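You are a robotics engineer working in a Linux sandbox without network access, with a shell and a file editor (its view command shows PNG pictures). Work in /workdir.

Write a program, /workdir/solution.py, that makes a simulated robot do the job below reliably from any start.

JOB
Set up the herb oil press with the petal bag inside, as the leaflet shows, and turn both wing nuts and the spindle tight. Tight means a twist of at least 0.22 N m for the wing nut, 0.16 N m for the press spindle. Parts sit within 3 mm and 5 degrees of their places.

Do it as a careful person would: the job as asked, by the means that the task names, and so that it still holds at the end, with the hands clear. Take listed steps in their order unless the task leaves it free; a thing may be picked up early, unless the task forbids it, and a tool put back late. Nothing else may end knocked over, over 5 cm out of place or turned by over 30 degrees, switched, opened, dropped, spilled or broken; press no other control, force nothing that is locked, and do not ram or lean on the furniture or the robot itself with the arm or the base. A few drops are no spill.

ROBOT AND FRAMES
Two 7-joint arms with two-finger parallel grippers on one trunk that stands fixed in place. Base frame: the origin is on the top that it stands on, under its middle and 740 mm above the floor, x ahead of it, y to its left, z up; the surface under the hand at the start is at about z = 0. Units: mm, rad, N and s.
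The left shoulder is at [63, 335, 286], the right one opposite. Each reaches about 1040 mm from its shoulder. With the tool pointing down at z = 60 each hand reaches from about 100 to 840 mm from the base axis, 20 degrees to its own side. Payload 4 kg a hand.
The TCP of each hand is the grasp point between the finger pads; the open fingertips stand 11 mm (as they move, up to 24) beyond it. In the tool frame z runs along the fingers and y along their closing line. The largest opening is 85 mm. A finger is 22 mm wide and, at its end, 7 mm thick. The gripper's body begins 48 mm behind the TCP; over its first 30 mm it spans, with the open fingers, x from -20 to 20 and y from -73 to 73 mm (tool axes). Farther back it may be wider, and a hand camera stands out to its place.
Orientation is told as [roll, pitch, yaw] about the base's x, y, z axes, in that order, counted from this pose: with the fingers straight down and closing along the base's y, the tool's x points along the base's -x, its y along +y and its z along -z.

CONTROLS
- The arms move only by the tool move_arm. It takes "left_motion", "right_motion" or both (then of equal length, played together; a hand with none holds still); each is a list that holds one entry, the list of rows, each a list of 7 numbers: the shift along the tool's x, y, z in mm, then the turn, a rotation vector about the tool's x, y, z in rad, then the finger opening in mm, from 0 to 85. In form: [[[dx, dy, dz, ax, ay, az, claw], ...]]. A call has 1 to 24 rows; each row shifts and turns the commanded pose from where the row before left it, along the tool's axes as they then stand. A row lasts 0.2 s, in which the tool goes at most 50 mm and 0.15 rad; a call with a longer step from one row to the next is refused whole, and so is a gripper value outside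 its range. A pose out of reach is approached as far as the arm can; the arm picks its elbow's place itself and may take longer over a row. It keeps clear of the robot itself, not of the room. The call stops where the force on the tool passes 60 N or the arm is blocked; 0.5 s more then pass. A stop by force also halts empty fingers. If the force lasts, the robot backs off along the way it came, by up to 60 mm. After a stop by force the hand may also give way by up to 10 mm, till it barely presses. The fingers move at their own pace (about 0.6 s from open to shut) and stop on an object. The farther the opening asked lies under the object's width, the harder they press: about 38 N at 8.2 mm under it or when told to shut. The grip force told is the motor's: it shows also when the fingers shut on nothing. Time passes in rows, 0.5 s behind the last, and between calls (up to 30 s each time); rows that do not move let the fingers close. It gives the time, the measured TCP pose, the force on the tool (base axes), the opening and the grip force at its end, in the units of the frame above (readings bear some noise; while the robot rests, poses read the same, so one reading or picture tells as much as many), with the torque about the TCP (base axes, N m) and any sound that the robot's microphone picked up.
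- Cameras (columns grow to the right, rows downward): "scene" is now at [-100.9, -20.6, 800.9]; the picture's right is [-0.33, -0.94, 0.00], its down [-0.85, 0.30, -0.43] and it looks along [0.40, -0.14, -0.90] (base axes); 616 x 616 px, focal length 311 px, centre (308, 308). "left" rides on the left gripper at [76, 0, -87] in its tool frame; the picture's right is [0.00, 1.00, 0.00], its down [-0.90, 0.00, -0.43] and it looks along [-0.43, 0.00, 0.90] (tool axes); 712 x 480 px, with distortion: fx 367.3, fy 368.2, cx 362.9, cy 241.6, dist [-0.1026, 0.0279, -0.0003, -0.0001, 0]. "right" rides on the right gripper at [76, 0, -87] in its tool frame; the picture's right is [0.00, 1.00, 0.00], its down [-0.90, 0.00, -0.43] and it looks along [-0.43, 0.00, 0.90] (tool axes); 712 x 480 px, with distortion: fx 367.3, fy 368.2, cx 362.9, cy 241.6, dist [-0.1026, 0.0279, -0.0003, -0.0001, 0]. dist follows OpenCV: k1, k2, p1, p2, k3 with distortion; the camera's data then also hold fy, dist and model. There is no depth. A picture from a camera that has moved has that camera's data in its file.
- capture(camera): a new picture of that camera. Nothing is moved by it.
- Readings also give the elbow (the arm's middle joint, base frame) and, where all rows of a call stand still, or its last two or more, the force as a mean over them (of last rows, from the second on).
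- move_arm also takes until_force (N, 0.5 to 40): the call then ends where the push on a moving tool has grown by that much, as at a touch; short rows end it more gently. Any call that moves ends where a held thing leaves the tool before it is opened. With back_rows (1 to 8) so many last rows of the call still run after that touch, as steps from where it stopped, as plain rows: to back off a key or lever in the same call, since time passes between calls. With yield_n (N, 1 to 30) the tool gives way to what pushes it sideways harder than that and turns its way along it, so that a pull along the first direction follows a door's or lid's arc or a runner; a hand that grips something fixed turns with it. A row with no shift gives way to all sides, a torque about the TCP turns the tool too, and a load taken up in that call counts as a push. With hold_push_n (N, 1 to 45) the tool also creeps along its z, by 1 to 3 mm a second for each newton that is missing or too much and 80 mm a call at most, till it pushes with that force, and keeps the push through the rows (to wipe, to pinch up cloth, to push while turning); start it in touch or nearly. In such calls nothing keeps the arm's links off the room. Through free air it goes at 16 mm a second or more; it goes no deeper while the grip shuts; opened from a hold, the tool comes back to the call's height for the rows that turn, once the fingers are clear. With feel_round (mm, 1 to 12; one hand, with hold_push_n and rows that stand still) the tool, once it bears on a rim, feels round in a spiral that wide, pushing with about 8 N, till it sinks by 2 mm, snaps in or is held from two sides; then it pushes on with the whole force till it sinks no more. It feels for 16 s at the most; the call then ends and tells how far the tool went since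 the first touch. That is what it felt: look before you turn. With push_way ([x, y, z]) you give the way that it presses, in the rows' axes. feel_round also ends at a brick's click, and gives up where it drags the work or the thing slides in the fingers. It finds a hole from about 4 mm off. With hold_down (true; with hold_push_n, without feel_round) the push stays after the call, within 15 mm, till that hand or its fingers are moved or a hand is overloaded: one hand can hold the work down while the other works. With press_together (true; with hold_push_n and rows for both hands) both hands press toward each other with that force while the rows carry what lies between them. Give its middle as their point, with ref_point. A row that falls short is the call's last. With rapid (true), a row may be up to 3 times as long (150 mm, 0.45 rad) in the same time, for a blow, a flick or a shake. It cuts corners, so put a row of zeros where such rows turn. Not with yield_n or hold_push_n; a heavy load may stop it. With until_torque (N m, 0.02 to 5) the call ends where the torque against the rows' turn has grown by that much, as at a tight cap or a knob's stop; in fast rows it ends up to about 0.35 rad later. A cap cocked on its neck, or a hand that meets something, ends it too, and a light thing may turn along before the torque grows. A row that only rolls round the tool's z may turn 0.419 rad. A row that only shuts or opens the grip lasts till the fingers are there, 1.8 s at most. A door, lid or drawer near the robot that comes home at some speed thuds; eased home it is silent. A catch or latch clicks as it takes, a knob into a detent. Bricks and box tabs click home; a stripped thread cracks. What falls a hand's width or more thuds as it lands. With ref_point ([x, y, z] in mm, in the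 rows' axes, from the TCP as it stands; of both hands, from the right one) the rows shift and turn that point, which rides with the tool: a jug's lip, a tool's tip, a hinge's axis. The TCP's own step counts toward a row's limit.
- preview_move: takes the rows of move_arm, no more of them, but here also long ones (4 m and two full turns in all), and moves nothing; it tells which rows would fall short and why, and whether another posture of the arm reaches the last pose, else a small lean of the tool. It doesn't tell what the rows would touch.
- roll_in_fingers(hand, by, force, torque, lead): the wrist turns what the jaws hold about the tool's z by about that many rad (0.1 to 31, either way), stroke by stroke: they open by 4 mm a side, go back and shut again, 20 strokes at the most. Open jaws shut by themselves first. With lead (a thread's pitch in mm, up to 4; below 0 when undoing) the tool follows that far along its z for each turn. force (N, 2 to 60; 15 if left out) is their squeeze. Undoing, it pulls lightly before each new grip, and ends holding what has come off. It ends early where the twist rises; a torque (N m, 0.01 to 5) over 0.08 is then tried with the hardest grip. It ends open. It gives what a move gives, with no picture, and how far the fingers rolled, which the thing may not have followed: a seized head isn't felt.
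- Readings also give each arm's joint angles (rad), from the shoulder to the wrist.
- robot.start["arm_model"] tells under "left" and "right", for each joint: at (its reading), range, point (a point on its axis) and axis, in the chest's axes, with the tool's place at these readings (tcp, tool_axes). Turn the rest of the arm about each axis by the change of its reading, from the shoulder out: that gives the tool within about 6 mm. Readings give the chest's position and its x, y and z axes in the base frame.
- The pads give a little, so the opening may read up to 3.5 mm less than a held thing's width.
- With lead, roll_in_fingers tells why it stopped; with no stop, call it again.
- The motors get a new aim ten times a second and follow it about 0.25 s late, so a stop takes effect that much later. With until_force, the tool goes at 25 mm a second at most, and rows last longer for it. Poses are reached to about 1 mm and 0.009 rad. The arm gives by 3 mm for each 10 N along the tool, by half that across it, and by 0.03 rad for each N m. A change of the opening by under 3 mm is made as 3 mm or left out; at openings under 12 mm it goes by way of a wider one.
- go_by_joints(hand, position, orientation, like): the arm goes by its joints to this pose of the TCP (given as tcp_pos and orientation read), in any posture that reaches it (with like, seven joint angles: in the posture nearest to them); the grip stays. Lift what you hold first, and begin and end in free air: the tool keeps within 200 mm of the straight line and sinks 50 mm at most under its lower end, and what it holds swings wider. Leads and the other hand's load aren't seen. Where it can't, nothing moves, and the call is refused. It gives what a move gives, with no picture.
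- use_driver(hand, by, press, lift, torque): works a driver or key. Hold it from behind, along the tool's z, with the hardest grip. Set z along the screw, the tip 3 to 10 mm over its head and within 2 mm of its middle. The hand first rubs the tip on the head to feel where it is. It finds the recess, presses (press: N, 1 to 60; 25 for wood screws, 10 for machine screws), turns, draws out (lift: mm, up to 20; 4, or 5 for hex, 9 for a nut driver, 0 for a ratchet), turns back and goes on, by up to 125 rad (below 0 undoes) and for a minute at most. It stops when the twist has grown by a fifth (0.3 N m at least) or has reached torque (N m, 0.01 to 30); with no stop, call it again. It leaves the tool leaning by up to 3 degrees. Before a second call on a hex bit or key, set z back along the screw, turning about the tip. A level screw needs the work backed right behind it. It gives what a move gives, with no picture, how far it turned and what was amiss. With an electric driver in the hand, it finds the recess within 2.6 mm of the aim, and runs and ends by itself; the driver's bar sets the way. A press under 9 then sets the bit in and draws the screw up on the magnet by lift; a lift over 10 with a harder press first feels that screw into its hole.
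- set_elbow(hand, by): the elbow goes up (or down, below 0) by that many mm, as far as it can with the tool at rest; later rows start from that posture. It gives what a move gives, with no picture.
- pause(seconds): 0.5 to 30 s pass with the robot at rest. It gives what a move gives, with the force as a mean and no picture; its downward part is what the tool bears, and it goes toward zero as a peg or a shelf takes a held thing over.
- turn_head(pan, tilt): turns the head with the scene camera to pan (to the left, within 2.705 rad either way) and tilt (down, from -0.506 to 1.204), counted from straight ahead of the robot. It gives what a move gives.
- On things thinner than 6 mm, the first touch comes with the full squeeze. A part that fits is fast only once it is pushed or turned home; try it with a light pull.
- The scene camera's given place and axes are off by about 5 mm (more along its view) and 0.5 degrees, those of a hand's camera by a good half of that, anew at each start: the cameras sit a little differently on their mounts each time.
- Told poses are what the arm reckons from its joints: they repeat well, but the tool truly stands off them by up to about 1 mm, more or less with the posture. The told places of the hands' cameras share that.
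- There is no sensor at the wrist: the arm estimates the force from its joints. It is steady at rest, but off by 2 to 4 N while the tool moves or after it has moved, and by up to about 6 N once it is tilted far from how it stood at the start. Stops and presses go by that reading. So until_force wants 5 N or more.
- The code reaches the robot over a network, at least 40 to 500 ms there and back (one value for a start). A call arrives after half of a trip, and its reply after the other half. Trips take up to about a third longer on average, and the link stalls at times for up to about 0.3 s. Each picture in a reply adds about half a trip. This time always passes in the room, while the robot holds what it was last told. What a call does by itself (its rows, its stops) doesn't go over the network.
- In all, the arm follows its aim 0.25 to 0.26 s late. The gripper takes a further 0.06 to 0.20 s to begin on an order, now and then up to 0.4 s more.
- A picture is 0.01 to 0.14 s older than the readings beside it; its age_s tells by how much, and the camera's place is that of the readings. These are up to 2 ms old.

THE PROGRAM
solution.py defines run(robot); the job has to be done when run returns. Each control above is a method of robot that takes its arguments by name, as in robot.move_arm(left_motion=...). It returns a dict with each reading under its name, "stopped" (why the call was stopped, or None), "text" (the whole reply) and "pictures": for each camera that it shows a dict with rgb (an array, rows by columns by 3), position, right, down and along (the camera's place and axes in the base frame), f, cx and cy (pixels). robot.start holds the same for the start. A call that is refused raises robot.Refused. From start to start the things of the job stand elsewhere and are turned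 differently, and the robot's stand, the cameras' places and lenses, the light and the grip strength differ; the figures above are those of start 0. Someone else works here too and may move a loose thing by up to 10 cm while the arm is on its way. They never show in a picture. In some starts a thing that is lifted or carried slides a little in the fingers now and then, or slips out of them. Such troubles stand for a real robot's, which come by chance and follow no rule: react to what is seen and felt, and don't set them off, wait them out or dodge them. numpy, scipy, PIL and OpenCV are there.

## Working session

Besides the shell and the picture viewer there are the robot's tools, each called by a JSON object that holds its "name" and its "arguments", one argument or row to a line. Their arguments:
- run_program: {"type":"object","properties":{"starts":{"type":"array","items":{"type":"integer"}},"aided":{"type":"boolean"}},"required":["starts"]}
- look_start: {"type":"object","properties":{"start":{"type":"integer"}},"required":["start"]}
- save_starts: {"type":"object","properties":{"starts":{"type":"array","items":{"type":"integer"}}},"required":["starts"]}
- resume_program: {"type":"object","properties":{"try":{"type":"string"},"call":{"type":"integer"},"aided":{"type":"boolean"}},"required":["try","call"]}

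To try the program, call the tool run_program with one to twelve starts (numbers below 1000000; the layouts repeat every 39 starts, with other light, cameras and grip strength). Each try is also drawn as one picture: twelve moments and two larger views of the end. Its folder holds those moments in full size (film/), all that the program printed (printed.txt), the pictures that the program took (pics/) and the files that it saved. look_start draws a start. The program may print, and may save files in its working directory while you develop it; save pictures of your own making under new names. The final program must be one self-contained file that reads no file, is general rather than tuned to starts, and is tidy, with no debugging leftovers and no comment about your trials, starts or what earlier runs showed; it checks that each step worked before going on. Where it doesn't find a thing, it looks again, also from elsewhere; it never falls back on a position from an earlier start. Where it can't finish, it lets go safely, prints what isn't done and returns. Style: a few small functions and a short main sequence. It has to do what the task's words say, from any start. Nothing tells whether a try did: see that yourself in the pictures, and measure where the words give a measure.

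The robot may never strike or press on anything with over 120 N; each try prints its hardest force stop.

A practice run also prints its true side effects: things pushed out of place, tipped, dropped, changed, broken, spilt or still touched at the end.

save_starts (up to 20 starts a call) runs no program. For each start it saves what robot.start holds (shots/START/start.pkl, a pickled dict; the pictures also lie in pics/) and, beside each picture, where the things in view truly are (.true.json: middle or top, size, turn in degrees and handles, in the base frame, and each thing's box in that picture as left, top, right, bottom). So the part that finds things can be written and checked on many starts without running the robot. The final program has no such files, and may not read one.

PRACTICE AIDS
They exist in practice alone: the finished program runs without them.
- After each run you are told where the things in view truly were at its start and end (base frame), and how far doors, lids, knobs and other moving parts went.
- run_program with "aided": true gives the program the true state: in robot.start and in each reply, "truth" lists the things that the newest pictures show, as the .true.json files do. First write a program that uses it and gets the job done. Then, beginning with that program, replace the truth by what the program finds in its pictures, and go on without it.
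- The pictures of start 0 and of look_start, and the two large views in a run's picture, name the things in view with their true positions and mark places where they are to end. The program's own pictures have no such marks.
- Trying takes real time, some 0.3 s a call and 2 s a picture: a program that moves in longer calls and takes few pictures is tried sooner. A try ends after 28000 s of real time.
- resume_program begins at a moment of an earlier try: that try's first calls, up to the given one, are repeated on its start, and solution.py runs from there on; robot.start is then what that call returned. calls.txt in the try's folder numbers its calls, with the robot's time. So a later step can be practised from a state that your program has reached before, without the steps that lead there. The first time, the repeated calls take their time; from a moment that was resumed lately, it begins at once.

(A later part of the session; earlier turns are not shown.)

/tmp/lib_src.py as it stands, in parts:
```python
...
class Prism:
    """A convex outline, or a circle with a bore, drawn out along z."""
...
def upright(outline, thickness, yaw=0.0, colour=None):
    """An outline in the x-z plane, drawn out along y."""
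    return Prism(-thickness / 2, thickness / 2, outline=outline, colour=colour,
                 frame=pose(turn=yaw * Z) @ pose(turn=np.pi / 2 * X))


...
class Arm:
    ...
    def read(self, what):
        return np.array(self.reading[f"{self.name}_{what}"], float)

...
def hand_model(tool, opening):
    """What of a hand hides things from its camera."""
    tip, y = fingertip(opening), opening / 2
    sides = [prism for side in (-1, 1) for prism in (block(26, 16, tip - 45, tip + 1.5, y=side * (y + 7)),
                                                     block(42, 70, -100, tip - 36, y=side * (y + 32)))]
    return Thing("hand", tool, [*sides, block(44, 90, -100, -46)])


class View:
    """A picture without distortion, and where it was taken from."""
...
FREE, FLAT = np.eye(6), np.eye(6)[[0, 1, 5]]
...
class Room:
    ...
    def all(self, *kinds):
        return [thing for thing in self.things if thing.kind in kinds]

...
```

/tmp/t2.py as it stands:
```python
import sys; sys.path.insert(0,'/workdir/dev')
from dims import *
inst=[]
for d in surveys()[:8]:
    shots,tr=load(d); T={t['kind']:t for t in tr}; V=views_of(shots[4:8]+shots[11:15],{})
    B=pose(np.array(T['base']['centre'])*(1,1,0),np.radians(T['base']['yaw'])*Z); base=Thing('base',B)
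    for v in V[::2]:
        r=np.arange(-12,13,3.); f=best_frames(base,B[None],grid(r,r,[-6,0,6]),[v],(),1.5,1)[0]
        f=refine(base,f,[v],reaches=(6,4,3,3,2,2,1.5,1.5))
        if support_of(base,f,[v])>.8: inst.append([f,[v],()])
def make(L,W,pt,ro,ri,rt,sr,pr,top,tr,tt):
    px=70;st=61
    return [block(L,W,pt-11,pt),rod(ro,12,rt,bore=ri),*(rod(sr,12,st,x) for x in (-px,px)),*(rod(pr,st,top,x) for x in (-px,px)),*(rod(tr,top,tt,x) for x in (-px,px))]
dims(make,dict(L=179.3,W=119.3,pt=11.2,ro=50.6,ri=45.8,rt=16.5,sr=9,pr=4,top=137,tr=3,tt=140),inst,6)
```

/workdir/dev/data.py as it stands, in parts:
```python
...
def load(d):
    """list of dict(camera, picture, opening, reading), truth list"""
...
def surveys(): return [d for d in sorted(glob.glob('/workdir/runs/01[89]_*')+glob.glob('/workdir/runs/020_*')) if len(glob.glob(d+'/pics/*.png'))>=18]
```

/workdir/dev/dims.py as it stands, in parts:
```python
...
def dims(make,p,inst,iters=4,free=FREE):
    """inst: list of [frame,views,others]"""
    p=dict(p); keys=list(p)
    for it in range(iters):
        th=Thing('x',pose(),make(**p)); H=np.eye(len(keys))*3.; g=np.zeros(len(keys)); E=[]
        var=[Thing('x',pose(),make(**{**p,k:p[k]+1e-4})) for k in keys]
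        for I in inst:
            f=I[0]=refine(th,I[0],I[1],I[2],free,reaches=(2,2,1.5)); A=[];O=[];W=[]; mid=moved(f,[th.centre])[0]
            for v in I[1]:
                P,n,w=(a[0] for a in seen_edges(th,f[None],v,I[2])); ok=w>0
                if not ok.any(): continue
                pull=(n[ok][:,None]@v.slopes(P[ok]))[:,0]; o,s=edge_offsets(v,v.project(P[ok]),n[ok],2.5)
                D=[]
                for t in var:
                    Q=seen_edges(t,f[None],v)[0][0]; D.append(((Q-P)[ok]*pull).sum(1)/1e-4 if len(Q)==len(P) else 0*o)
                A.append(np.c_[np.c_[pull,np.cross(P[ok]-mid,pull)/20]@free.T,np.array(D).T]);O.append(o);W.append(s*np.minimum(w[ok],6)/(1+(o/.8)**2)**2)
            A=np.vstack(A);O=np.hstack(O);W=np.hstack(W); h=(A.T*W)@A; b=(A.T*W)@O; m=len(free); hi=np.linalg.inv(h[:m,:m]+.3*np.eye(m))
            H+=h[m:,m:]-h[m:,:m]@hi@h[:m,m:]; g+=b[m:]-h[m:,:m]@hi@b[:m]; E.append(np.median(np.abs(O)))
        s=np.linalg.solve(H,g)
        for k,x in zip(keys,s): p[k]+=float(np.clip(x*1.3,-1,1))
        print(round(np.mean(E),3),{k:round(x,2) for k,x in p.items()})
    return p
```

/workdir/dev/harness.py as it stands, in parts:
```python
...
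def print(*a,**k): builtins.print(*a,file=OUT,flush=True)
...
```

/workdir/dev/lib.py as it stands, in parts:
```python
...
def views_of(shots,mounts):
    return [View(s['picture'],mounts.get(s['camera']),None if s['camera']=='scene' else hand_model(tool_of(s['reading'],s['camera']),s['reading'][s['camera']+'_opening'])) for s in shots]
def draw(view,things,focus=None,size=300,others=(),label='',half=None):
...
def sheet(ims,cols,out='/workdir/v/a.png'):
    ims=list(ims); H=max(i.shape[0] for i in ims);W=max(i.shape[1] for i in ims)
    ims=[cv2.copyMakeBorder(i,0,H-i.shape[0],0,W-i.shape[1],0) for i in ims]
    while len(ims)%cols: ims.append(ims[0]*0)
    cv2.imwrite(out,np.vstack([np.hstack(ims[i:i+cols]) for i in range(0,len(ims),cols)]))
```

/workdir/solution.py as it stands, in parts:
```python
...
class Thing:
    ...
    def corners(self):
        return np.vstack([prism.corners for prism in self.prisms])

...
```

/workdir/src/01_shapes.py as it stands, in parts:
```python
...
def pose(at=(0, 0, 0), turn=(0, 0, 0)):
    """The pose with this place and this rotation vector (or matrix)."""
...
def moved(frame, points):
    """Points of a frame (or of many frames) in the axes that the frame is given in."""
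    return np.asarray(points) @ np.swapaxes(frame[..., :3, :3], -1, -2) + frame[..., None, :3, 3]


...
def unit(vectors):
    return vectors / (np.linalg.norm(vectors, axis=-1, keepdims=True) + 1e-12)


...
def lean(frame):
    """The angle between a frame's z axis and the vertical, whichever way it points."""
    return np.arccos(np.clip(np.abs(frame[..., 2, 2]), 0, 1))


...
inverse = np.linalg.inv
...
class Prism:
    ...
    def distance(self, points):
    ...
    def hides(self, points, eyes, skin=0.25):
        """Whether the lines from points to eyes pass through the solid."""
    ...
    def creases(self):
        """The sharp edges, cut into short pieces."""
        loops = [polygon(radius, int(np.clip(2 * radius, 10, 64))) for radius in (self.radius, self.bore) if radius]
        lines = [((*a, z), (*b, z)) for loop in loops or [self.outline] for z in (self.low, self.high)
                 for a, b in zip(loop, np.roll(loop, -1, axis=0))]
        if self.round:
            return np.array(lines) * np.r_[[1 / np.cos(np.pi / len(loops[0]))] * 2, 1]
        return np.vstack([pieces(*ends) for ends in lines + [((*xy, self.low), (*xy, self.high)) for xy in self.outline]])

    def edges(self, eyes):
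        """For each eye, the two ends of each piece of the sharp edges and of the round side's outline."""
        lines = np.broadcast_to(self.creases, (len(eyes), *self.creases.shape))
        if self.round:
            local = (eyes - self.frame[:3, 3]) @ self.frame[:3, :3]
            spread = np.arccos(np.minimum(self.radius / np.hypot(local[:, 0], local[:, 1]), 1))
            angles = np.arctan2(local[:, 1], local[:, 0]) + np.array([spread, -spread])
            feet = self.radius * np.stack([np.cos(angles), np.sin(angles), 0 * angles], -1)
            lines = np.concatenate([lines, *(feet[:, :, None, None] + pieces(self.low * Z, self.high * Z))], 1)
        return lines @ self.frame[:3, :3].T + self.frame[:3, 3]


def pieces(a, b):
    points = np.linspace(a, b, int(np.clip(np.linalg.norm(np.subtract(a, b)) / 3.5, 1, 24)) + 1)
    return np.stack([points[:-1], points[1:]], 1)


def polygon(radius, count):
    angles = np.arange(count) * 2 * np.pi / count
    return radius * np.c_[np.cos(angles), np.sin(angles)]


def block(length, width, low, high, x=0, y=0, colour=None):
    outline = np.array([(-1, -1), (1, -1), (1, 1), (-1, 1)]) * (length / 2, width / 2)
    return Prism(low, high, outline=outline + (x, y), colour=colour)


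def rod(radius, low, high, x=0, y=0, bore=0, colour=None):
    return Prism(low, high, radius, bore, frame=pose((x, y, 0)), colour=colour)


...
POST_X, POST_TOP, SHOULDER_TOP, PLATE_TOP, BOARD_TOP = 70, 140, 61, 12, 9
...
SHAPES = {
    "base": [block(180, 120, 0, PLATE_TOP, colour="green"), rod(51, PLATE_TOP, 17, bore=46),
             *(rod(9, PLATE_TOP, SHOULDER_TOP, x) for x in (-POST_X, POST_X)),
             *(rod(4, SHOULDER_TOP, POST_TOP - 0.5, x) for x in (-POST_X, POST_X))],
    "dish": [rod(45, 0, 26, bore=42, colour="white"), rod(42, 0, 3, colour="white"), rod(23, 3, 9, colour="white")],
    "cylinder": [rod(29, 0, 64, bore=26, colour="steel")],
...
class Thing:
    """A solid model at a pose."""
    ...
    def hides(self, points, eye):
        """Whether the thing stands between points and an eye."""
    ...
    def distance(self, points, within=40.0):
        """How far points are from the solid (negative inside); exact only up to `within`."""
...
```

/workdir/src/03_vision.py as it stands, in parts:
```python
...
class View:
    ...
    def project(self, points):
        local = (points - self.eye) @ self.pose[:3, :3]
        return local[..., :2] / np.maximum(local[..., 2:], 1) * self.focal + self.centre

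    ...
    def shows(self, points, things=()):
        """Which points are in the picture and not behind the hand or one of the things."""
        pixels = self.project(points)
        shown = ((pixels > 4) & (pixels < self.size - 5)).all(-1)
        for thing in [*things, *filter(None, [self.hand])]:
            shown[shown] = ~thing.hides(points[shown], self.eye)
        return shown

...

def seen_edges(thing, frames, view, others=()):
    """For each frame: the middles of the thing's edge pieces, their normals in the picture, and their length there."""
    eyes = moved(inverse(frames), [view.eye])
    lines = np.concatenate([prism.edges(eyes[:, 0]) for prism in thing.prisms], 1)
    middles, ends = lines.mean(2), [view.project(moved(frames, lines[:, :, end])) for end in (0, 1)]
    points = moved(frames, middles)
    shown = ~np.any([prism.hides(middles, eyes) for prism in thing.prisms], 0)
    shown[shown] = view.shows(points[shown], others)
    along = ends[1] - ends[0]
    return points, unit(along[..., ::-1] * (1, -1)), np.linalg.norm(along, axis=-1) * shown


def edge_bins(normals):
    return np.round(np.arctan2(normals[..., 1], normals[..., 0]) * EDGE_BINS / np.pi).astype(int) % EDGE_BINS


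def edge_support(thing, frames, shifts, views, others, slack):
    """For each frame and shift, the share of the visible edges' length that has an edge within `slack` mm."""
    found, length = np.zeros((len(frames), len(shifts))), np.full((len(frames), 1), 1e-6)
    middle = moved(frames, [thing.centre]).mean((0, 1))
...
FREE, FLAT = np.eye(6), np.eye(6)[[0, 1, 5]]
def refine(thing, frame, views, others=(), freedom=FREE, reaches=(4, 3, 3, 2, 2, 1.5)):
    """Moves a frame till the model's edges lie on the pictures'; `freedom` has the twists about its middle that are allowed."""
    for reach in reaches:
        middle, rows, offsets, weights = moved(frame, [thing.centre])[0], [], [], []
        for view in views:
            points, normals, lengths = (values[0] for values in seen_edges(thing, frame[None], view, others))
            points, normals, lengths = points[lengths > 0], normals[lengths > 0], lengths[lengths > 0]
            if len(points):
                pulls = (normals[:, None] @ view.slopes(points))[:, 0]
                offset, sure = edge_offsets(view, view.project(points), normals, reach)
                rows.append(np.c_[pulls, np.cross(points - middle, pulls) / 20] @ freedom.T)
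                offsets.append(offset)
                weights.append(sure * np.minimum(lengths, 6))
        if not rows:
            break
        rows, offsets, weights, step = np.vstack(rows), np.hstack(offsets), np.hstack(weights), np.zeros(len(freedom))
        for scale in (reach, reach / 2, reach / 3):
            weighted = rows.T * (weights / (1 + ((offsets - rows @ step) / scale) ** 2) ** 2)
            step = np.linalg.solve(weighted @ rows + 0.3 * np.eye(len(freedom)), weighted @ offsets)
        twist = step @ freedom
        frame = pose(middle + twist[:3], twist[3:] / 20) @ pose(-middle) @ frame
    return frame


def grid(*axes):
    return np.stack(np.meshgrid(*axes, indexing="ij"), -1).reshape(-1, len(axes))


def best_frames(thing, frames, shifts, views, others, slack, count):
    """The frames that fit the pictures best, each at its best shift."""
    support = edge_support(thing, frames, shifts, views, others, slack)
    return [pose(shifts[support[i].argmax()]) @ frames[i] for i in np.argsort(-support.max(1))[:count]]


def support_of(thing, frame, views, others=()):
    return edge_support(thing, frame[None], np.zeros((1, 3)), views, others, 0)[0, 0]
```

```bash
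cd /workdir && python3 - <<'EOF'
s=open('src/01_shapes.py').read()
a=s.index("        loops = [polygon(radius"); b=s.index("    def edges(self")
s=s[:a]+'''        counts = {radius: int(np.clip(2 * radius, 10, 64)) for radius in (self.radius, self.bore) if radius}
        loops = [polygon(radius / np.cos(np.pi / count), count) for radius, count in counts.items()]
        lines = [((*a, z), (*b, z)) for loop in loops or [self.outline] for z in (self.low, self.high)
                 for a, b in zip(loop, np.roll(loop, -1, axis=0))]
        if not self.round:
            lines += [((*xy, self.low), (*xy, self.high)) for xy in self.outline]
        return np.vstack([pieces(*ends) for ends in lines]) if not self.round else np.array(lines)

'''+s[b:]
open('src/01_shapes.py','w').write(s)
s=open('src/03_vision.py').read()
a=s.index("def seen_edges"); b=s.index("def edge_bins")
s=s[:a]+'''def seen_edges(thing, frames, view, others=()):
    """For each frame: the middles of the thing's edge pieces, their normals in the picture, and their weights.

    A weight is the piece's visible length in pixels; a crease between two visible faces counts for less.
    """
    eyes, lines, creased = moved(inverse(frames), [view.eye]), [], []
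    for prism in thing.prisms:
        lines.append(prism.edges(eyes[:, 0]))
        creased.append(prism.distance(lines[-1].mean(2) + unit(lines[-1].mean(2) - eyes)) < -0.01)
    lines = np.concatenate(lines, 1)
    middles, ends = lines.mean(2), [view.project(moved(frames, lines[:, :, end])) for end in (0, 1)]
    points = moved(frames, middles)
    shown = ~np.any([prism.hides(middles, eyes) for prism in thing.prisms], 0)
    shown[shown] = view.shows(points[shown], others)
    along = ends[1] - ends[0]
    return points, unit(along[..., ::-1] * (1, -1)), np.linalg.norm(along, axis=-1) * shown * np.where(np.hstack(creased), 0.2, 1)


'''+s[b:]
s=s.replace("weights.append(sure * np.minimum(lengths, 6))","weights.append(sure * lengths)")
open('src/03_vision.py','w').write(s)
s=open('dev/dims.py').read()
s=s.replace("np.minimum(w[ok],6)","w[ok]").replace("x*1.3","x")
open('dev/dims.py','w').write(s)
s=open('/tmp/t2.py').read()
a=s.index('def make')
s=s[:a]+'''def make(L,W,pt,ro,ri,rt,sr,pr,top,tr,tt,rb):
    px=70;st=61
    return [block(L,W,pt-11,pt),rod(ro,rb,rt,bore=ri),*(rod(sr,rb,st,x) for x in (-px,px)),*(rod(pr,st,top,x) for x in (-px,px)),*(rod(tr,top,tt,x) for x in (-px,px))]
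dims(make,dict(L=179.3,W=119.3,pt=11.2,ro=50.6,ri=45.8,rt=16.5,sr=9.1,pr=4,top=137,tr=3,tt=140,rb=12),inst,7)
'''
open('/tmp/t2.py','w').write(s)
EOF
python3 /tmp/t2.py
```

```text
0.24 {'L': 179.72, 'W': 119.5, 'pt': 10.21, 'ro': 50.63, 'ri': 45.84, 'rt': 15.93, 'sr': 9.01, 'pr': 3.93, 'top': 136.98, 'tr': 2.96, 'tt': 139.88, 'rb': 12.0}
0.206 {'L': 180.06, 'W': 119.72, 'pt': 9.5, 'ro': 50.7, 'ri': 45.91, 'rt': 15.36, 'sr': 9.0, 'pr': 3.92, 'top': 137.05, 'tr': 2.94, 'tt': 139.81, 'rb': 12.0}
0.214 {'L': 180.37, 'W': 119.92, 'pt': 8.8, 'ro': 50.78, 'ri': 45.97, 'rt': 14.71, 'sr': 9.0, 'pr': 3.92, 'top': 137.02, 'tr': 2.94, 'tt': 139.68, 'rb': 12.0}
0.235 {'L': 180.71, 'W': 120.14, 'pt': 7.89, 'ro': 50.87, 'ri': 46.03, 'rt': 13.83, 'sr': 9.0, 'pr': 3.93, 'top': 136.83, 'tr': 2.94, 'tt': 139.38, 'rb': 12.0}
0.251 {'L': 180.98, 'W': 120.31, 'pt': 6.89, 'ro': 50.95, 'ri': 46.08, 'rt': 12.83, 'sr': 8.99, 'pr': 3.93, 'top': 136.41, 'tr': 2.95, 'tt': 138.8, 'rb': 12.0}
0.235 {'L': 180.91, 'W': 120.27, 'pt': 6.21, 'ro': 50.93, 'ri': 46.05, 'rt': 12.18, 'sr': 8.97, 'pr': 3.93, 'top': 135.88, 'tr': 2.96, 'tt': 138.06, 'rb': 12.0}
0.189 {'L': 180.64, 'W': 120.09, 'pt': 6.13, 'ro': 50.86, 'ri': 45.99, 'rt': 12.08, 'sr': 8.94, 'pr': 3.92, 'top': 135.47, 'tr': 2.96, 'tt': 137.49, 'rb': 12.0}
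```

```bash
cd /workdir && python3 - <<'EOF'
s=open('src/01_shapes.py').read()
a=s.index('    "base": [block'); b=s.index('    "dish": [rod')
s=s[:a]+'''    "base": [block(179.8, 119.6, 0, 10.3, colour="green"), rod(50.7, 10.3, 16, bore=45.9),
             *(rod(radius, low, high, x) for x in (-POST_X, POST_X)
               for radius, low, high in ((9, 10.3, SHOULDER_TOP), (3.95, SHOULDER_TOP, 137), (3, 137, POST_TOP)))],
'''+s[b:]
open('src/01_shapes.py','w').write(s)
EOF
cat >> src/03_vision.py <<'EOF'


def best_fit(thing, frames, views, others=(), freedom=FREE):
    """Of frames that are nearly right, the one that fits best once refined, and its support."""
    fits = [refine(thing, frame, views, others, freedom) for frame in frames]
    supports = [support_of(thing, frame, views, others) for frame in fits]
    return fits[np.argmax(supports)], max(supports)


def calibrate(views, base):
    """Finds how a hand's camera truly sits on its mount, and where the base is, from views of it all round."""
    marks, steps = base.corners[[0, 1, 2, 3, -1, -56 * 3 - 1]], np.arange(-24, 25, 3)
    for _ in range(2):
        starts = np.array([base.pose @ pose(z * Z, yaw * Z) for z in (-8, 0, 8) for yaw in (-0.05, 0, 0.05)])
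        fits = [(view, *best_fit(base, best_frames(base, starts, grid(steps, steps, [0]), [view], (), 1.5, 3), [view]))
                for view in views]
        seen = [(view.told, inverse(view.pose) @ frame) for view, frame, support in fits if support > 0.72]
        if len(seen) < 3:
            return False

        def unpacked(x):
            return pose(x[:3], x[3:6] / 100), base.pose @ pose((*x[6:8], 0), x[8] / 100 * Z)

        def misses(x):
            mount, frame = unpacked(x)
            apart_by = [moved(told @ mount @ local, marks) - moved(frame, marks) for told, local in seen]
            return np.r_[np.ravel(apart_by), 0.05 * x[:3], 0.5 * x[3:6]]

        result = least_squares(misses, np.zeros(9), loss="soft_l1")
        views[0].mount[:], base.pose = unpacked(result.x)
        if len(seen) == len(views) and np.abs(result.fun[:-6]).max() < 2:
            break
    return np.abs(result.fun[:-6]).max() < 3


LEANING, LYING = [(0.33, 0)], [(1.2, 0), (1.57, 0)]
ATTITUDES = {                                           # how things come to rest: tilt, and spin about their own axis
    "base": [(0, 0)], "board": [(0, 0)], "leaflet": [(0, 0)],
    "dish": [(0, 0), *LEANING, (np.pi, 0)],
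    "cylinder": [(0, 0), *LEANING, *LYING],
    "bag": [(0, 0), *LEANING, *LYING],
    "piston": [(0, 0), *LEANING, (1.6, 0), (1.95, 0)],
    "sleeve": [(0, 0), *LYING],
    "crossbar": [(0, 0), (0.15, 0), (0.3, 0), (0.35, np.pi / 2), (1.57, np.pi / 2)],
    "nut": [(0, 0), (np.pi, 0), *((tilt, np.pi / 2 + roll) for tilt in (1.2, 1.57, 1.9) for roll in (-0.3, 0.3))],
    "spindle": [(0, 0), (1.15, 0.52), (1.33, 0.52), (1.33, 0), (1.55, 0.52), (np.pi, 0)],
}


def search(kind, spot, views, others, span=15):
    """The thing of this kind that fits the pictures best about a spot on the table, and its support."""
    thing, steps, found = Thing(kind, pose()), np.linspace(-span, span, 11), []
    shifts = grid(steps, steps, (0, BOARD_TOP, 17)[:2 + (kind == "crossbar")])
    marked = np.vstack([prism.corners for prism in thing.prisms if prism.colour]).mean(0)
    for tilt, spin in ATTITUDES[kind]:
        count = 1 if np.sin(tilt) < 0.01 and all(prism.round for prism in thing.prisms) else int(np.clip(thing.radius, 24, 72))
        turns = Rotation.from_euler("ZYZ", grid(np.arange(count) * 2 * np.pi / count, [tilt], [spin])).as_matrix()
        frames = np.array([pose((*(spot[:2] - (turn @ marked)[:2]), -(thing.corners @ turn[2]).min()), turn) for turn in turns])
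        support = edge_support(thing, frames, shifts, views, others, 1.8)
        found += [(support[i].max(), pose(shifts[support[i].argmax()]) @ frames[i]) for i in np.argsort(-support.max(1))[:2]]
    found.sort(key=lambda entry: -entry[0])
    thing.pose, support = best_fit(thing, [frame for _, frame in found[:6]], views, others)
    return thing, support
EOF
cat > /tmp/t3.py <<'EOF'
import sys,pickle; sys.path.insert(0,'/workdir/dev')
from lib import *
out={}; rng=np.random.default_rng(0)
for d in surveys():
    shots,tr=load(d); T={t['kind']:t for t in tr}; M=dict(left=pose(),right=pose()); V=views_of(shots,M)
    B=pose(np.array(T['base']['centre'])*(1,1,0),np.radians(T['base']['yaw'])*Z); o=d[-7:]; t0=time.time()
    for h,vs in (('left',V[4:8]),('right',V[11:15])):
        base=Thing('base',B@pose((8,-10,0),.04*Z)); ok=calibrate(vs,base); o+=f' {"" if ok else "FAIL"} {M[h][2,3]:.1f} {(base.pose-B)[:2,3]}'
    print(o,round(time.time()-t0,1),end=' '); things=[]; t0=time.time()
    for t in tr:
        k=t['kind']
        if k in ('base','leaflet','sboard','dboard'): continue
        vs=V[1:4] if k in ('dish','cylinder','bag','piston') else V[8:11]; c=np.array(t['centre'],float)
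        th,s=search(k,c+rng.uniform(-5,5,3),vs,(),15 if k!='spindle' else 36)
        e=np.linalg.norm(th.middle-c); tl=np.degrees(lean(th.pose))-min(t['tilt'],180-t['tilt']); things.append((k,th.pose,s,e,tl))
        print(f"{k[:3]}{s:.2f}"+(f"!{e:.0f}/{tl:.0f}" if e>2.5 or abs(tl)>4 else ''),end=' ')
    print(round(time.time()-t0,1)); out[d]=(M,base.pose,things)
pickle.dump(out,open('/tmp/fits.pkl','wb'))
EOF
python3 /tmp/t3.py
```

```text
_start1  -0.6 [0.55 0.46]  2.2 [ 0.64 -0.19] 0.9 dis0.84!3/5 cyl0.73 bag0.52!4/-14 pis0.83 cro0.85 sle0.90 sle0.91 nut0.77 nut0.80 spi0.68!4/-2 3.1
start27  5.8 [-0.06 -0.77]  3.0 [ 0.53 -0.14] 0.9 dis0.82 cyl0.74 bag0.46!4/2 pis0.82 cro0.76!2/7 sle0.76 sle0.89 nut0.78 nut0.79 spi0.66!3/-2 2.9
_start4  6.9 [0.64 0.33]  -10.3 [ 0.7  -0.01] 0.9 dis0.86 cyl0.75 bag0.66!5/14 pis0.79 cro0.75 sle0.87 sle0.88 nut0.80 spi0.66 nut0.76 2.9
_start0  -5.3 [-0.47  0.36]  -0.5 [-0.93  1.51] 0.9 dis0.77!3/4 cyl0.73 bag0.64!6/10 pis0.81 cro0.77 sle0.89 sle0.88 nut0.78 spi0.62 nut0.77 2.9
start12  -3.9 [0.29 0.25]  -1.0 [ 0.54 -0.11] 0.9 dis0.82!2/6 cyl0.65 bag0.60!6/16 pis0.73 cro0.74 sle0.90 sle0.86 nut0.75 nut0.69 spi0.61!1/5 2.9
start14  -2.6 [0.42 0.67]  -4.2 [-0.16  0.64] 0.9 dis0.86!3/5 cyl0.73 bag0.53!6/15 pis0.80 cro0.75 sle0.88!3/0 sle0.89 nut0.79 nut0.71 spi0.61 2.9
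start16  -2.2 [ 0.06 -0.72]  1.8 [-0.42 -0.56] 0.9 dis0.84!3/1 cyl0.73 bag0.47!4/-8 pis0.72 cro0.83 sle0.86 sle0.91 nut0.78 nut0.79 spi0.57 3.0
start18  0.4 [-0.41 -0.  ]  -4.5 [ 0.88 -0.2 ] 0.9 dis0.84!3/4 cyl0.68 bag0.57!7/13 pis0.78 cro0.78 sle0.86 sle0.88 nut0.72 spi0.64 nut0.77 2.9
start19  -1.8 [ 0.39 -1.01]  -1.2 [ 1.16 -1.56] 0.9 dis0.85!3/4 cyl0.68 bag0.59!2/-4 pis0.75 cro0.75!3/1 sle0.89!3/0 sle0.83!3/0 nut0.74!3/1 spi0.58!4/-3 nut0.76!3/1 2.8
_start2  0.2 [-0.24  0.29]  5.8 [-0.6  1.7] 0.9 dis0.85!4/4 cyl0.74 bag0.43 pis0.77 cro0.78 sle0.84 sle0.82 nut0.80 spi0.62!6/-3 nut0.78 2.9
start21  -3.5 [ 0.29 -0.14]  5.8 [-0.18 -1.74] 0.9 dis0.84!4/0 cyl0.73 bag0.63!4/20 pis0.74 cro0.74 sle0.84 sle0.85!4/-7 nut0.72!3/4 spi0.65 nut0.75 2.9
_start3  -0.1 [0.12 0.97]  -4.1 [ 0.88 -0.32] 0.9 dis0.82!2/6 cyl0.71 bag0.67!3/22 pis0.76 cro0.70 sle0.82 sle0.82 nut0.68 nut0.69!2/7 spi0.59 2.8
_start5  -1.7 [ 0.09 -0.06]  -5.9 [ 0.56 -0.3 ] 0.9 dis0.82!2/6 cyl0.73 bag0.64!5/9 pis0.71 cro0.83!2/7 sle0.89 sle0.88 nut0.74 nut0.79 spi0.66!3/2 2.8
_start6  -3.0 [-1.43  0.33]  -1.8 [-1.2  -0.38] 0.9 dis0.84 cyl0.73 bag0.68!3/14 pis0.77 cro0.78 sle0.89 sle0.88 nut0.81 nut0.73 spi0.62 2.8
_start9  -3.2 [0.15 0.11]  2.4 [0.52 0.42] 0.8 dis0.85 cyl0.71 bag0.58!5/6 pis0.74 cro0.72!2/6 sle0.87 sle0.88 nut0.76 nut0.79 spi0.63!3/-2 2.7
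```

```bash
cd /workdir && cat > /tmp/t4.py <<'EOF'
import sys,pickle; sys.path.insert(0,'/workdir/dev')
from lib import *
out=pickle.load(open('/tmp/fits.pkl','rb')); kinds=sys.argv[2:]; ims={k:[] for k in kinds}
for d in [list(out)[int(i)] for i in sys.argv[1].split(',')]:
    shots,tr=load(d); M,B,things=out[d]; V=views_of(shots,M)
    for k in kinds:
        f=[t for t in things if t[0]==k][0]; th=Thing(k,f[1]); vs=V[1:4] if k in ('dish','cylinder','bag','piston') else V[8:11]
        ims[k]+=[draw(v,[th],th,290,label=f'{d[-7:]} {f[2]:.2f}') for v in vs]
sheet([i for k in kinds for i in ims[k]],6)
EOF
python3 /tmp/t4.py 0,3 dish bag spindle cylinder piston
```

```text
(no output)
```

View /workdir/v/a.png

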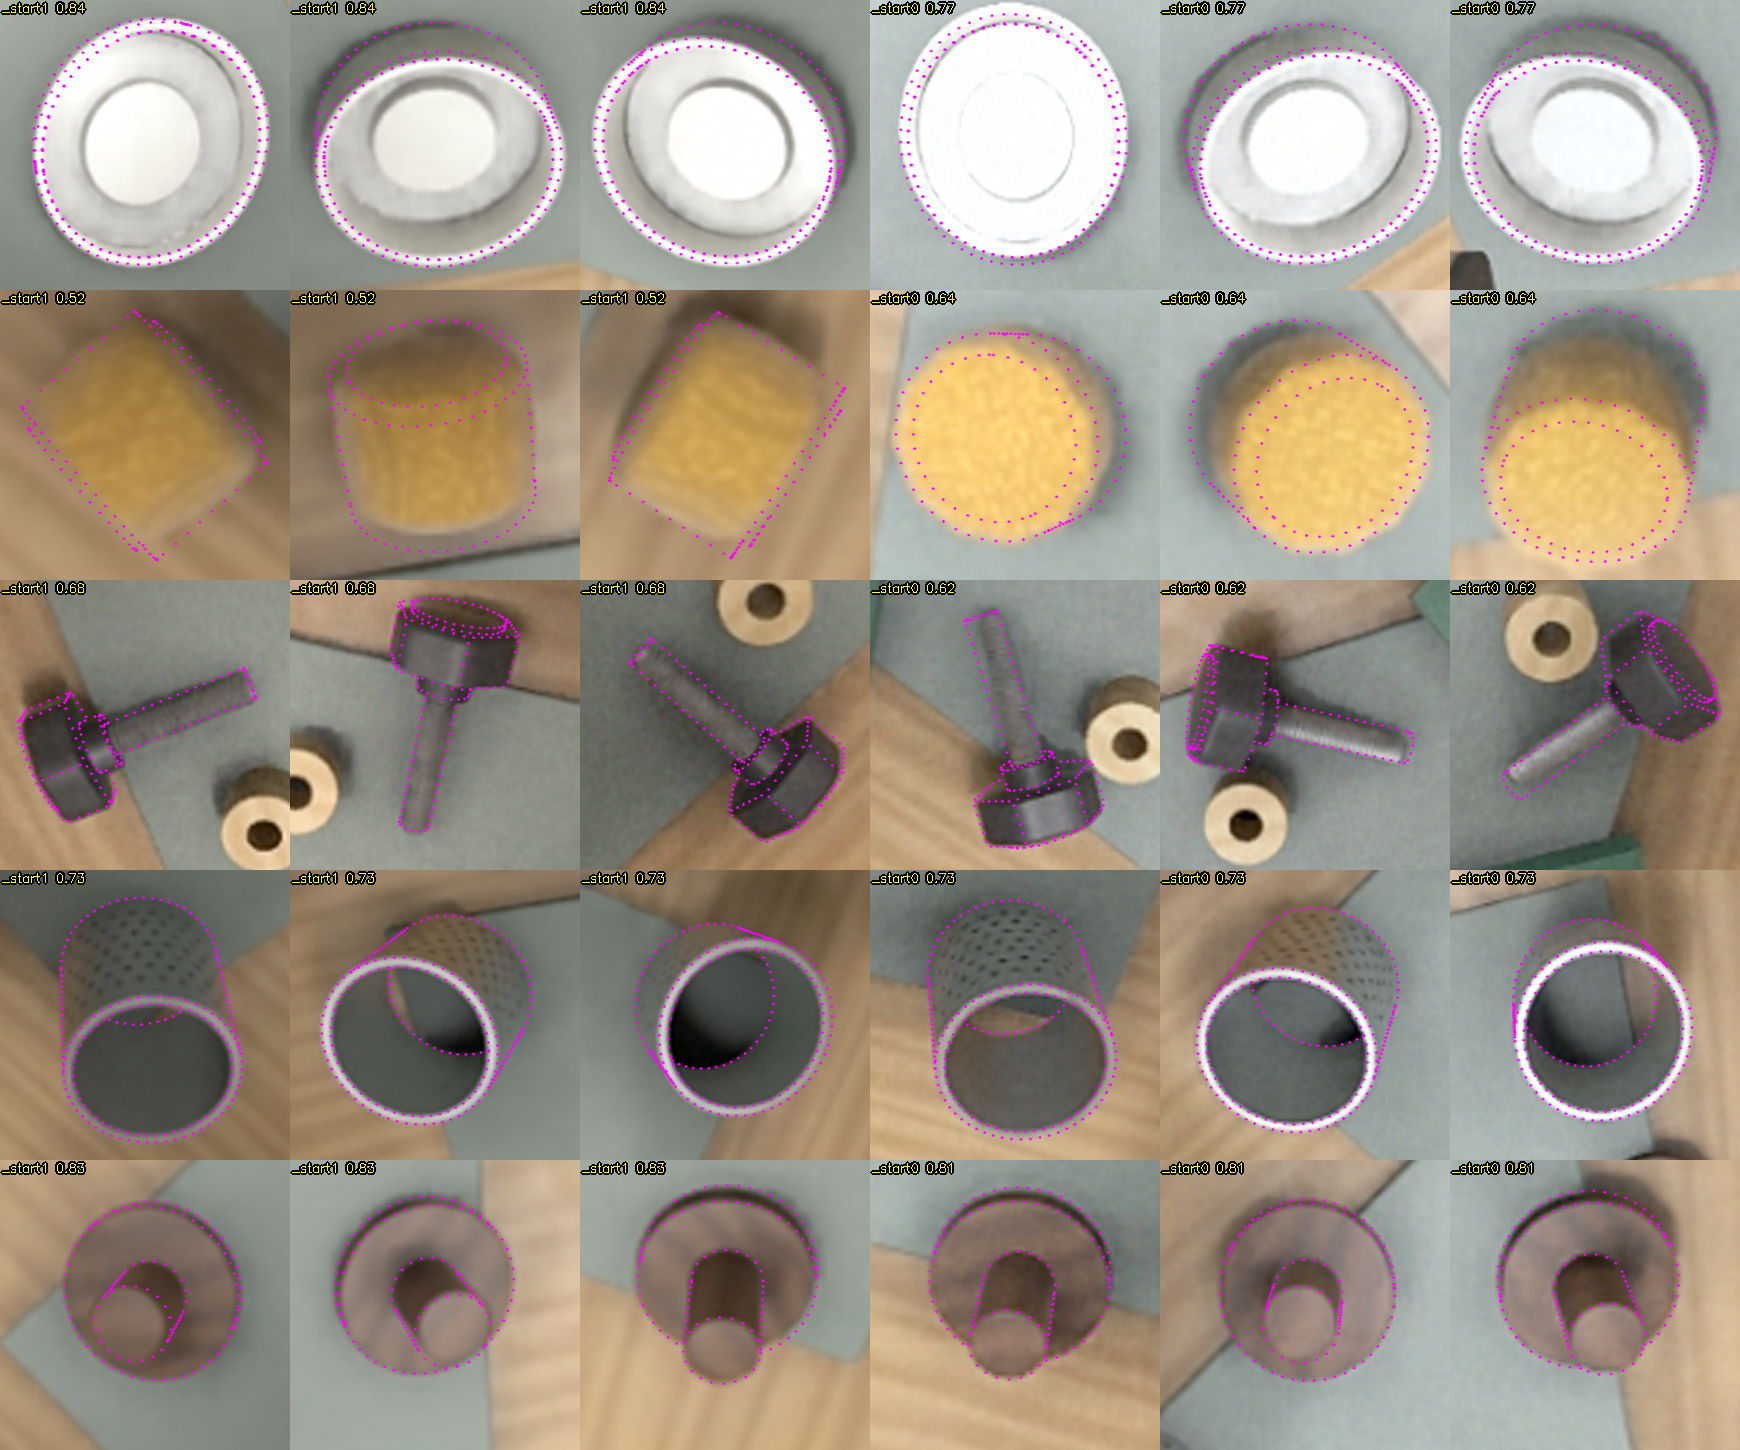

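```bash
cd /workdir && cat > /tmp/t5.py <<'EOF'
import sys,pickle; sys.path.insert(0,'/workdir/dev')
from dims import *
out=pickle.load(open('/tmp/fits.pkl','rb')); inst={}
for d in list(out)[:12]:
    shots,tr=load(d); M,B,things=out[d]; V=views_of(shots[1:4]+shots[8:11],M)
    parts=[t for t in tr if t['kind'] not in ('base','leaflet','sboard','dboard')]
    for t,(k,f,s,e,tl) in zip(parts,things):
        vs=V[:3] if k in ('dish','cylinder','bag','piston') else V[3:]
        if k in ('dish','bag'):
            if t['tilt']: continue
            f=pose((*t['centre'][:2],9)); th=Thing(k,f); f=refine(th,f,vs,(),FLAT)
        inst.setdefault(k,[]).append([f,vs,()])
print('dish');dims(lambda ro,ri,top,fl,br,bt,rb:[rod(ro,13,top,bore=ri),rod(rb,0,13,bore=ri),rod(ri,0,fl),rod(br,fl,bt)],dict(ro=45,ri=42,top=26,fl=4,br=23,bt=10,rb=45),inst['dish'],4,FLAT)
print('bag');dims(lambda r,lo,hi,r2:[rod(r,lo,hi),rod(r2,0,36)],dict(r=22,lo=5,hi=31,r2=17),inst['bag'],5,FLAT)
print('cyl');dims(lambda r,b,h:[rod(r,0,h,bore=b)],dict(r=29,b=26,h=64),inst['cylinder'],3)
print('pis');dims(lambda r,h,s,t:[rod(r,0,h),rod(s,h,t)],dict(r=25,h=10,s=10,t=46),inst['piston'],3)
print('sle');dims(lambda r,b,h:[rod(r,0,h,bore=b)],dict(r=9,b=4.5,h=50),inst['sleeve'],3)
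print('cro');dims(lambda L,W,h,c,e,x:[block(L,W,0,h),rod(c,0,h),rod(e,0,h,x),rod(e,0,h,-x)],dict(L=172,W=30,h=14,c=6.3,e=4.6,x=70),inst['crossbar'],3)
print('spi');dims(lambda r,c,c0,k0,k1,R,t,tr:[rod(r,0,c0),rod(c,c0,k0),Prism(k0,k1,outline=polygon(R,6)),rod(tr,k1,t)],dict(r=6,c=10,c0=56.1,k0=64,k1=82,R=23.5,t=84,tr=17),inst['spindle'],4)
print('nut');dims(lambda r,h,b,a,z1,z2,x3,z3,x4,z0,z5,w:[rod(r,0,h,bore=b),*(upright([(7,z0),(a,z1),(a,z2),(x3,z3),(x4,z3),(7,z5)],w,y) for y in (0,np.pi))],dict(r=9,h=12,b=4.3,a=21,z1=9,z2=20,x3=18,z3=23,x4=14,z0=2.5,z5=12,w=4),inst['nut'],4)
EOF
python3 /tmp/t5.py
```

```text
dish
0.612 {'ro': 45.09, 'ri': 42.04, 'top': 25.98, 'fl': 3.43, 'br': 22.87, 'bt': 9.86, 'rb': 44.81}
0.604 {'ro': 45.12, 'ri': 42.07, 'top': 25.97, 'fl': 2.69, 'br': 22.84, 'bt': 9.82, 'rb': 44.47}
0.572 {'ro': 45.14, 'ri': 42.06, 'top': 25.98, 'fl': 1.96, 'br': 22.84, 'bt': 9.79, 'rb': 44.15}
0.564 {'ro': 45.14, 'ri': 42.0, 'top': 26.01, 'fl': 1.51, 'br': 22.86, 'bt': 9.79, 'rb': 43.97}
bag
0.669 {'r': 21.95, 'lo': 5.04, 'hi': 30.71, 'r2': 17.4}
0.702 {'r': 21.93, 'lo': 5.02, 'hi': 30.55, 'r2': 17.94}
0.699 {'r': 21.91, 'lo': 5.07, 'hi': 30.5, 'r2': 18.61}
0.711 {'r': 21.89, 'lo': 5.09, 'hi': 30.54, 'r2': 19.16}
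0.682 {'r': 21.88, 'lo': 5.11, 'hi': 30.53, 'r2': 19.5}
cyl
0.34 {'r': 28.88, 'b': 25.91, 'h': 63.82}
0.328 {'r': 28.83, 'b': 25.88, 'h': 63.73}
0.333 {'r': 28.81, 'b': 25.87, 'h': 63.67}
pis
0.425 {'r': 25.14, 'h': 9.01, 's': 9.88, 't': 45.2}
0.413 {'r': 25.25, 'h': 8.27, 's': 9.82, 't': 44.57}
0.405 {'r': 25.34, 'h': 7.72, 's': 9.78, 't': 44.07}
sle
0.326 {'r': 8.87, 'b': 4.22, 'h': 49.71}
0.261 {'r': 8.83, 'b': 4.14, 'h': 49.55}
0.253 {'r': 8.81, 'b': 4.11, 'h': 49.46}
cro
0.301 {'L': 171.94, 'W': 29.84, 'h': 13.92, 'c': 6.38, 'e': 4.57, 'x': 70.04}
0.294 {'L': 171.91, 'W': 29.75, 'h': 13.9, 'c': 6.4, 'e': 4.57, 'x': 70.05}
0.295 {'L': 171.9, 'W': 29.71, 'h': 13.91, 'c': 6.41, 'e': 4.57, 'x': 70.05}
spi
0.841 {'r': 5.93, 'c': 10.04, 'c0': 56.02, 'k0': 64.14, 'k1': 81.94, 'R': 23.52, 't': 83.64, 'tr': 17.48}
0.82 {'r': 5.86, 'c': 10.01, 'c0': 55.88, 'k0': 64.23, 'k1': 81.84, 'R': 23.54, 't': 83.24, 'tr': 18.04}
0.787 {'r': 5.79, 'c': 9.97, 'c0': 55.75, 'k0': 64.28, 'k1': 81.72, 'R': 23.54, 't': 82.85, 'tr': 18.67}
0.775 {'r': 5.73, 'c': 9.94, 'c0': 55.65, 'k0': 64.32, 'k1': 81.61, 'R': 23.54, 't': 82.49, 'tr': 19.26}
nut
0.462 {'r': 8.81, 'h': 11.78, 'b': 4.02, 'a': 20.77, 'z1': 9.1, 'z2': 20.29, 'x3': 17.92, 'z3': 22.74, 'x4': 13.81, 'z0': 1.93, 'z5': 11.64, 'w': 4.31}
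0.399 {'r': 8.71, 'h': 11.65, 'b': 3.89, 'a': 20.67, 'z1': 9.15, 'z2': 20.47, 'x3': 17.84, 'z3': 22.59, 'x4': 13.7, 'z0': 1.54, 'z5': 11.41, 'w': 4.49}
0.392 {'r': 8.66, 'h': 11.57, 'b': 3.86, 'a': 20.62, 'z1': 9.2, 'z2': 20.57, 'x3': 17.78, 'z3': 22.47, 'x4': 13.61, 'z0': 1.28, 'z5': 11.23, 'w': 4.58}
0.375 {'r': 8.63, 'h': 11.52, 'b': 3.85, 'a': 20.6, 'z1': 9.24, 'z2': 20.63, 'x3': 17.75, 'z3': 22.41, 'x4': 13.52, 'z0': 1.12, 'z5': 11.08, 'w': 4.61}
```

```bash
cd /workdir && cat > /tmp/t6.py <<'EOF'
import sys,pickle,json; sys.path.insert(0,'/workdir/dev')
from dims import *
M=pose()
def VV(*ns):
    o=[]
    for n in ns:
        f=glob.glob(f'/workdir/runs/005_start35/pics/{n:03d}_left.png')[0]; p=json.load(open(f[:-4]+'.json')); p['rgb']=cv2.imread(f)[...,::-1].copy(); v=View(p,M)
        cam=pose((76,0,-87),np.c_[(0,1,0),(-.903,0,-.43),(-.43,0,.903)]); v.hand=hand_model(v.told@inverse(cam),85); o.append(v)
    return o
base=Thing('base',pose((238,-98,0),np.pi/2*Z)); print(calibrate(VV(7,12,17),base),M[:3,3],base.pose[:3,3])
ims=[]
for k,c,ns in (('dish',(211.6,147.3,9),(22,27,32)),('bag',(381,135,9),(42,47,52)),('piston',(418,226,9),(42,47,52)),('spindle',(358,-338,9),(57,62,67))):
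    vs=VV(*ns); th=Thing(k,pose(c))
    if k in('piston','spindle'): th,s=search(k,np.array(c),vs,())
    else: th.pose=refine(th,th.pose,vs,(),FLAT,reaches=(8,6,4,3,3,2,2))
    print(k,th.pose[:3,3],np.degrees(lean(th.pose))); ims+=[draw(v,[th],th,450) for v in vs]
sheet(ims,4)
EOF
python3 /tmp/t6.py
```

```text
True [-4.01 -2.35 -4.07] [237.46 -98.16   0.  ]
dish [211.74 147.12   9.  ] 0.0
bag [380.72 134.63   9.  ] 0.0
piston [410.57 225.75   7.59] 17.451400189172805
spindle [ 366.91 -349.32    1.22] 1.1408060705627643
```

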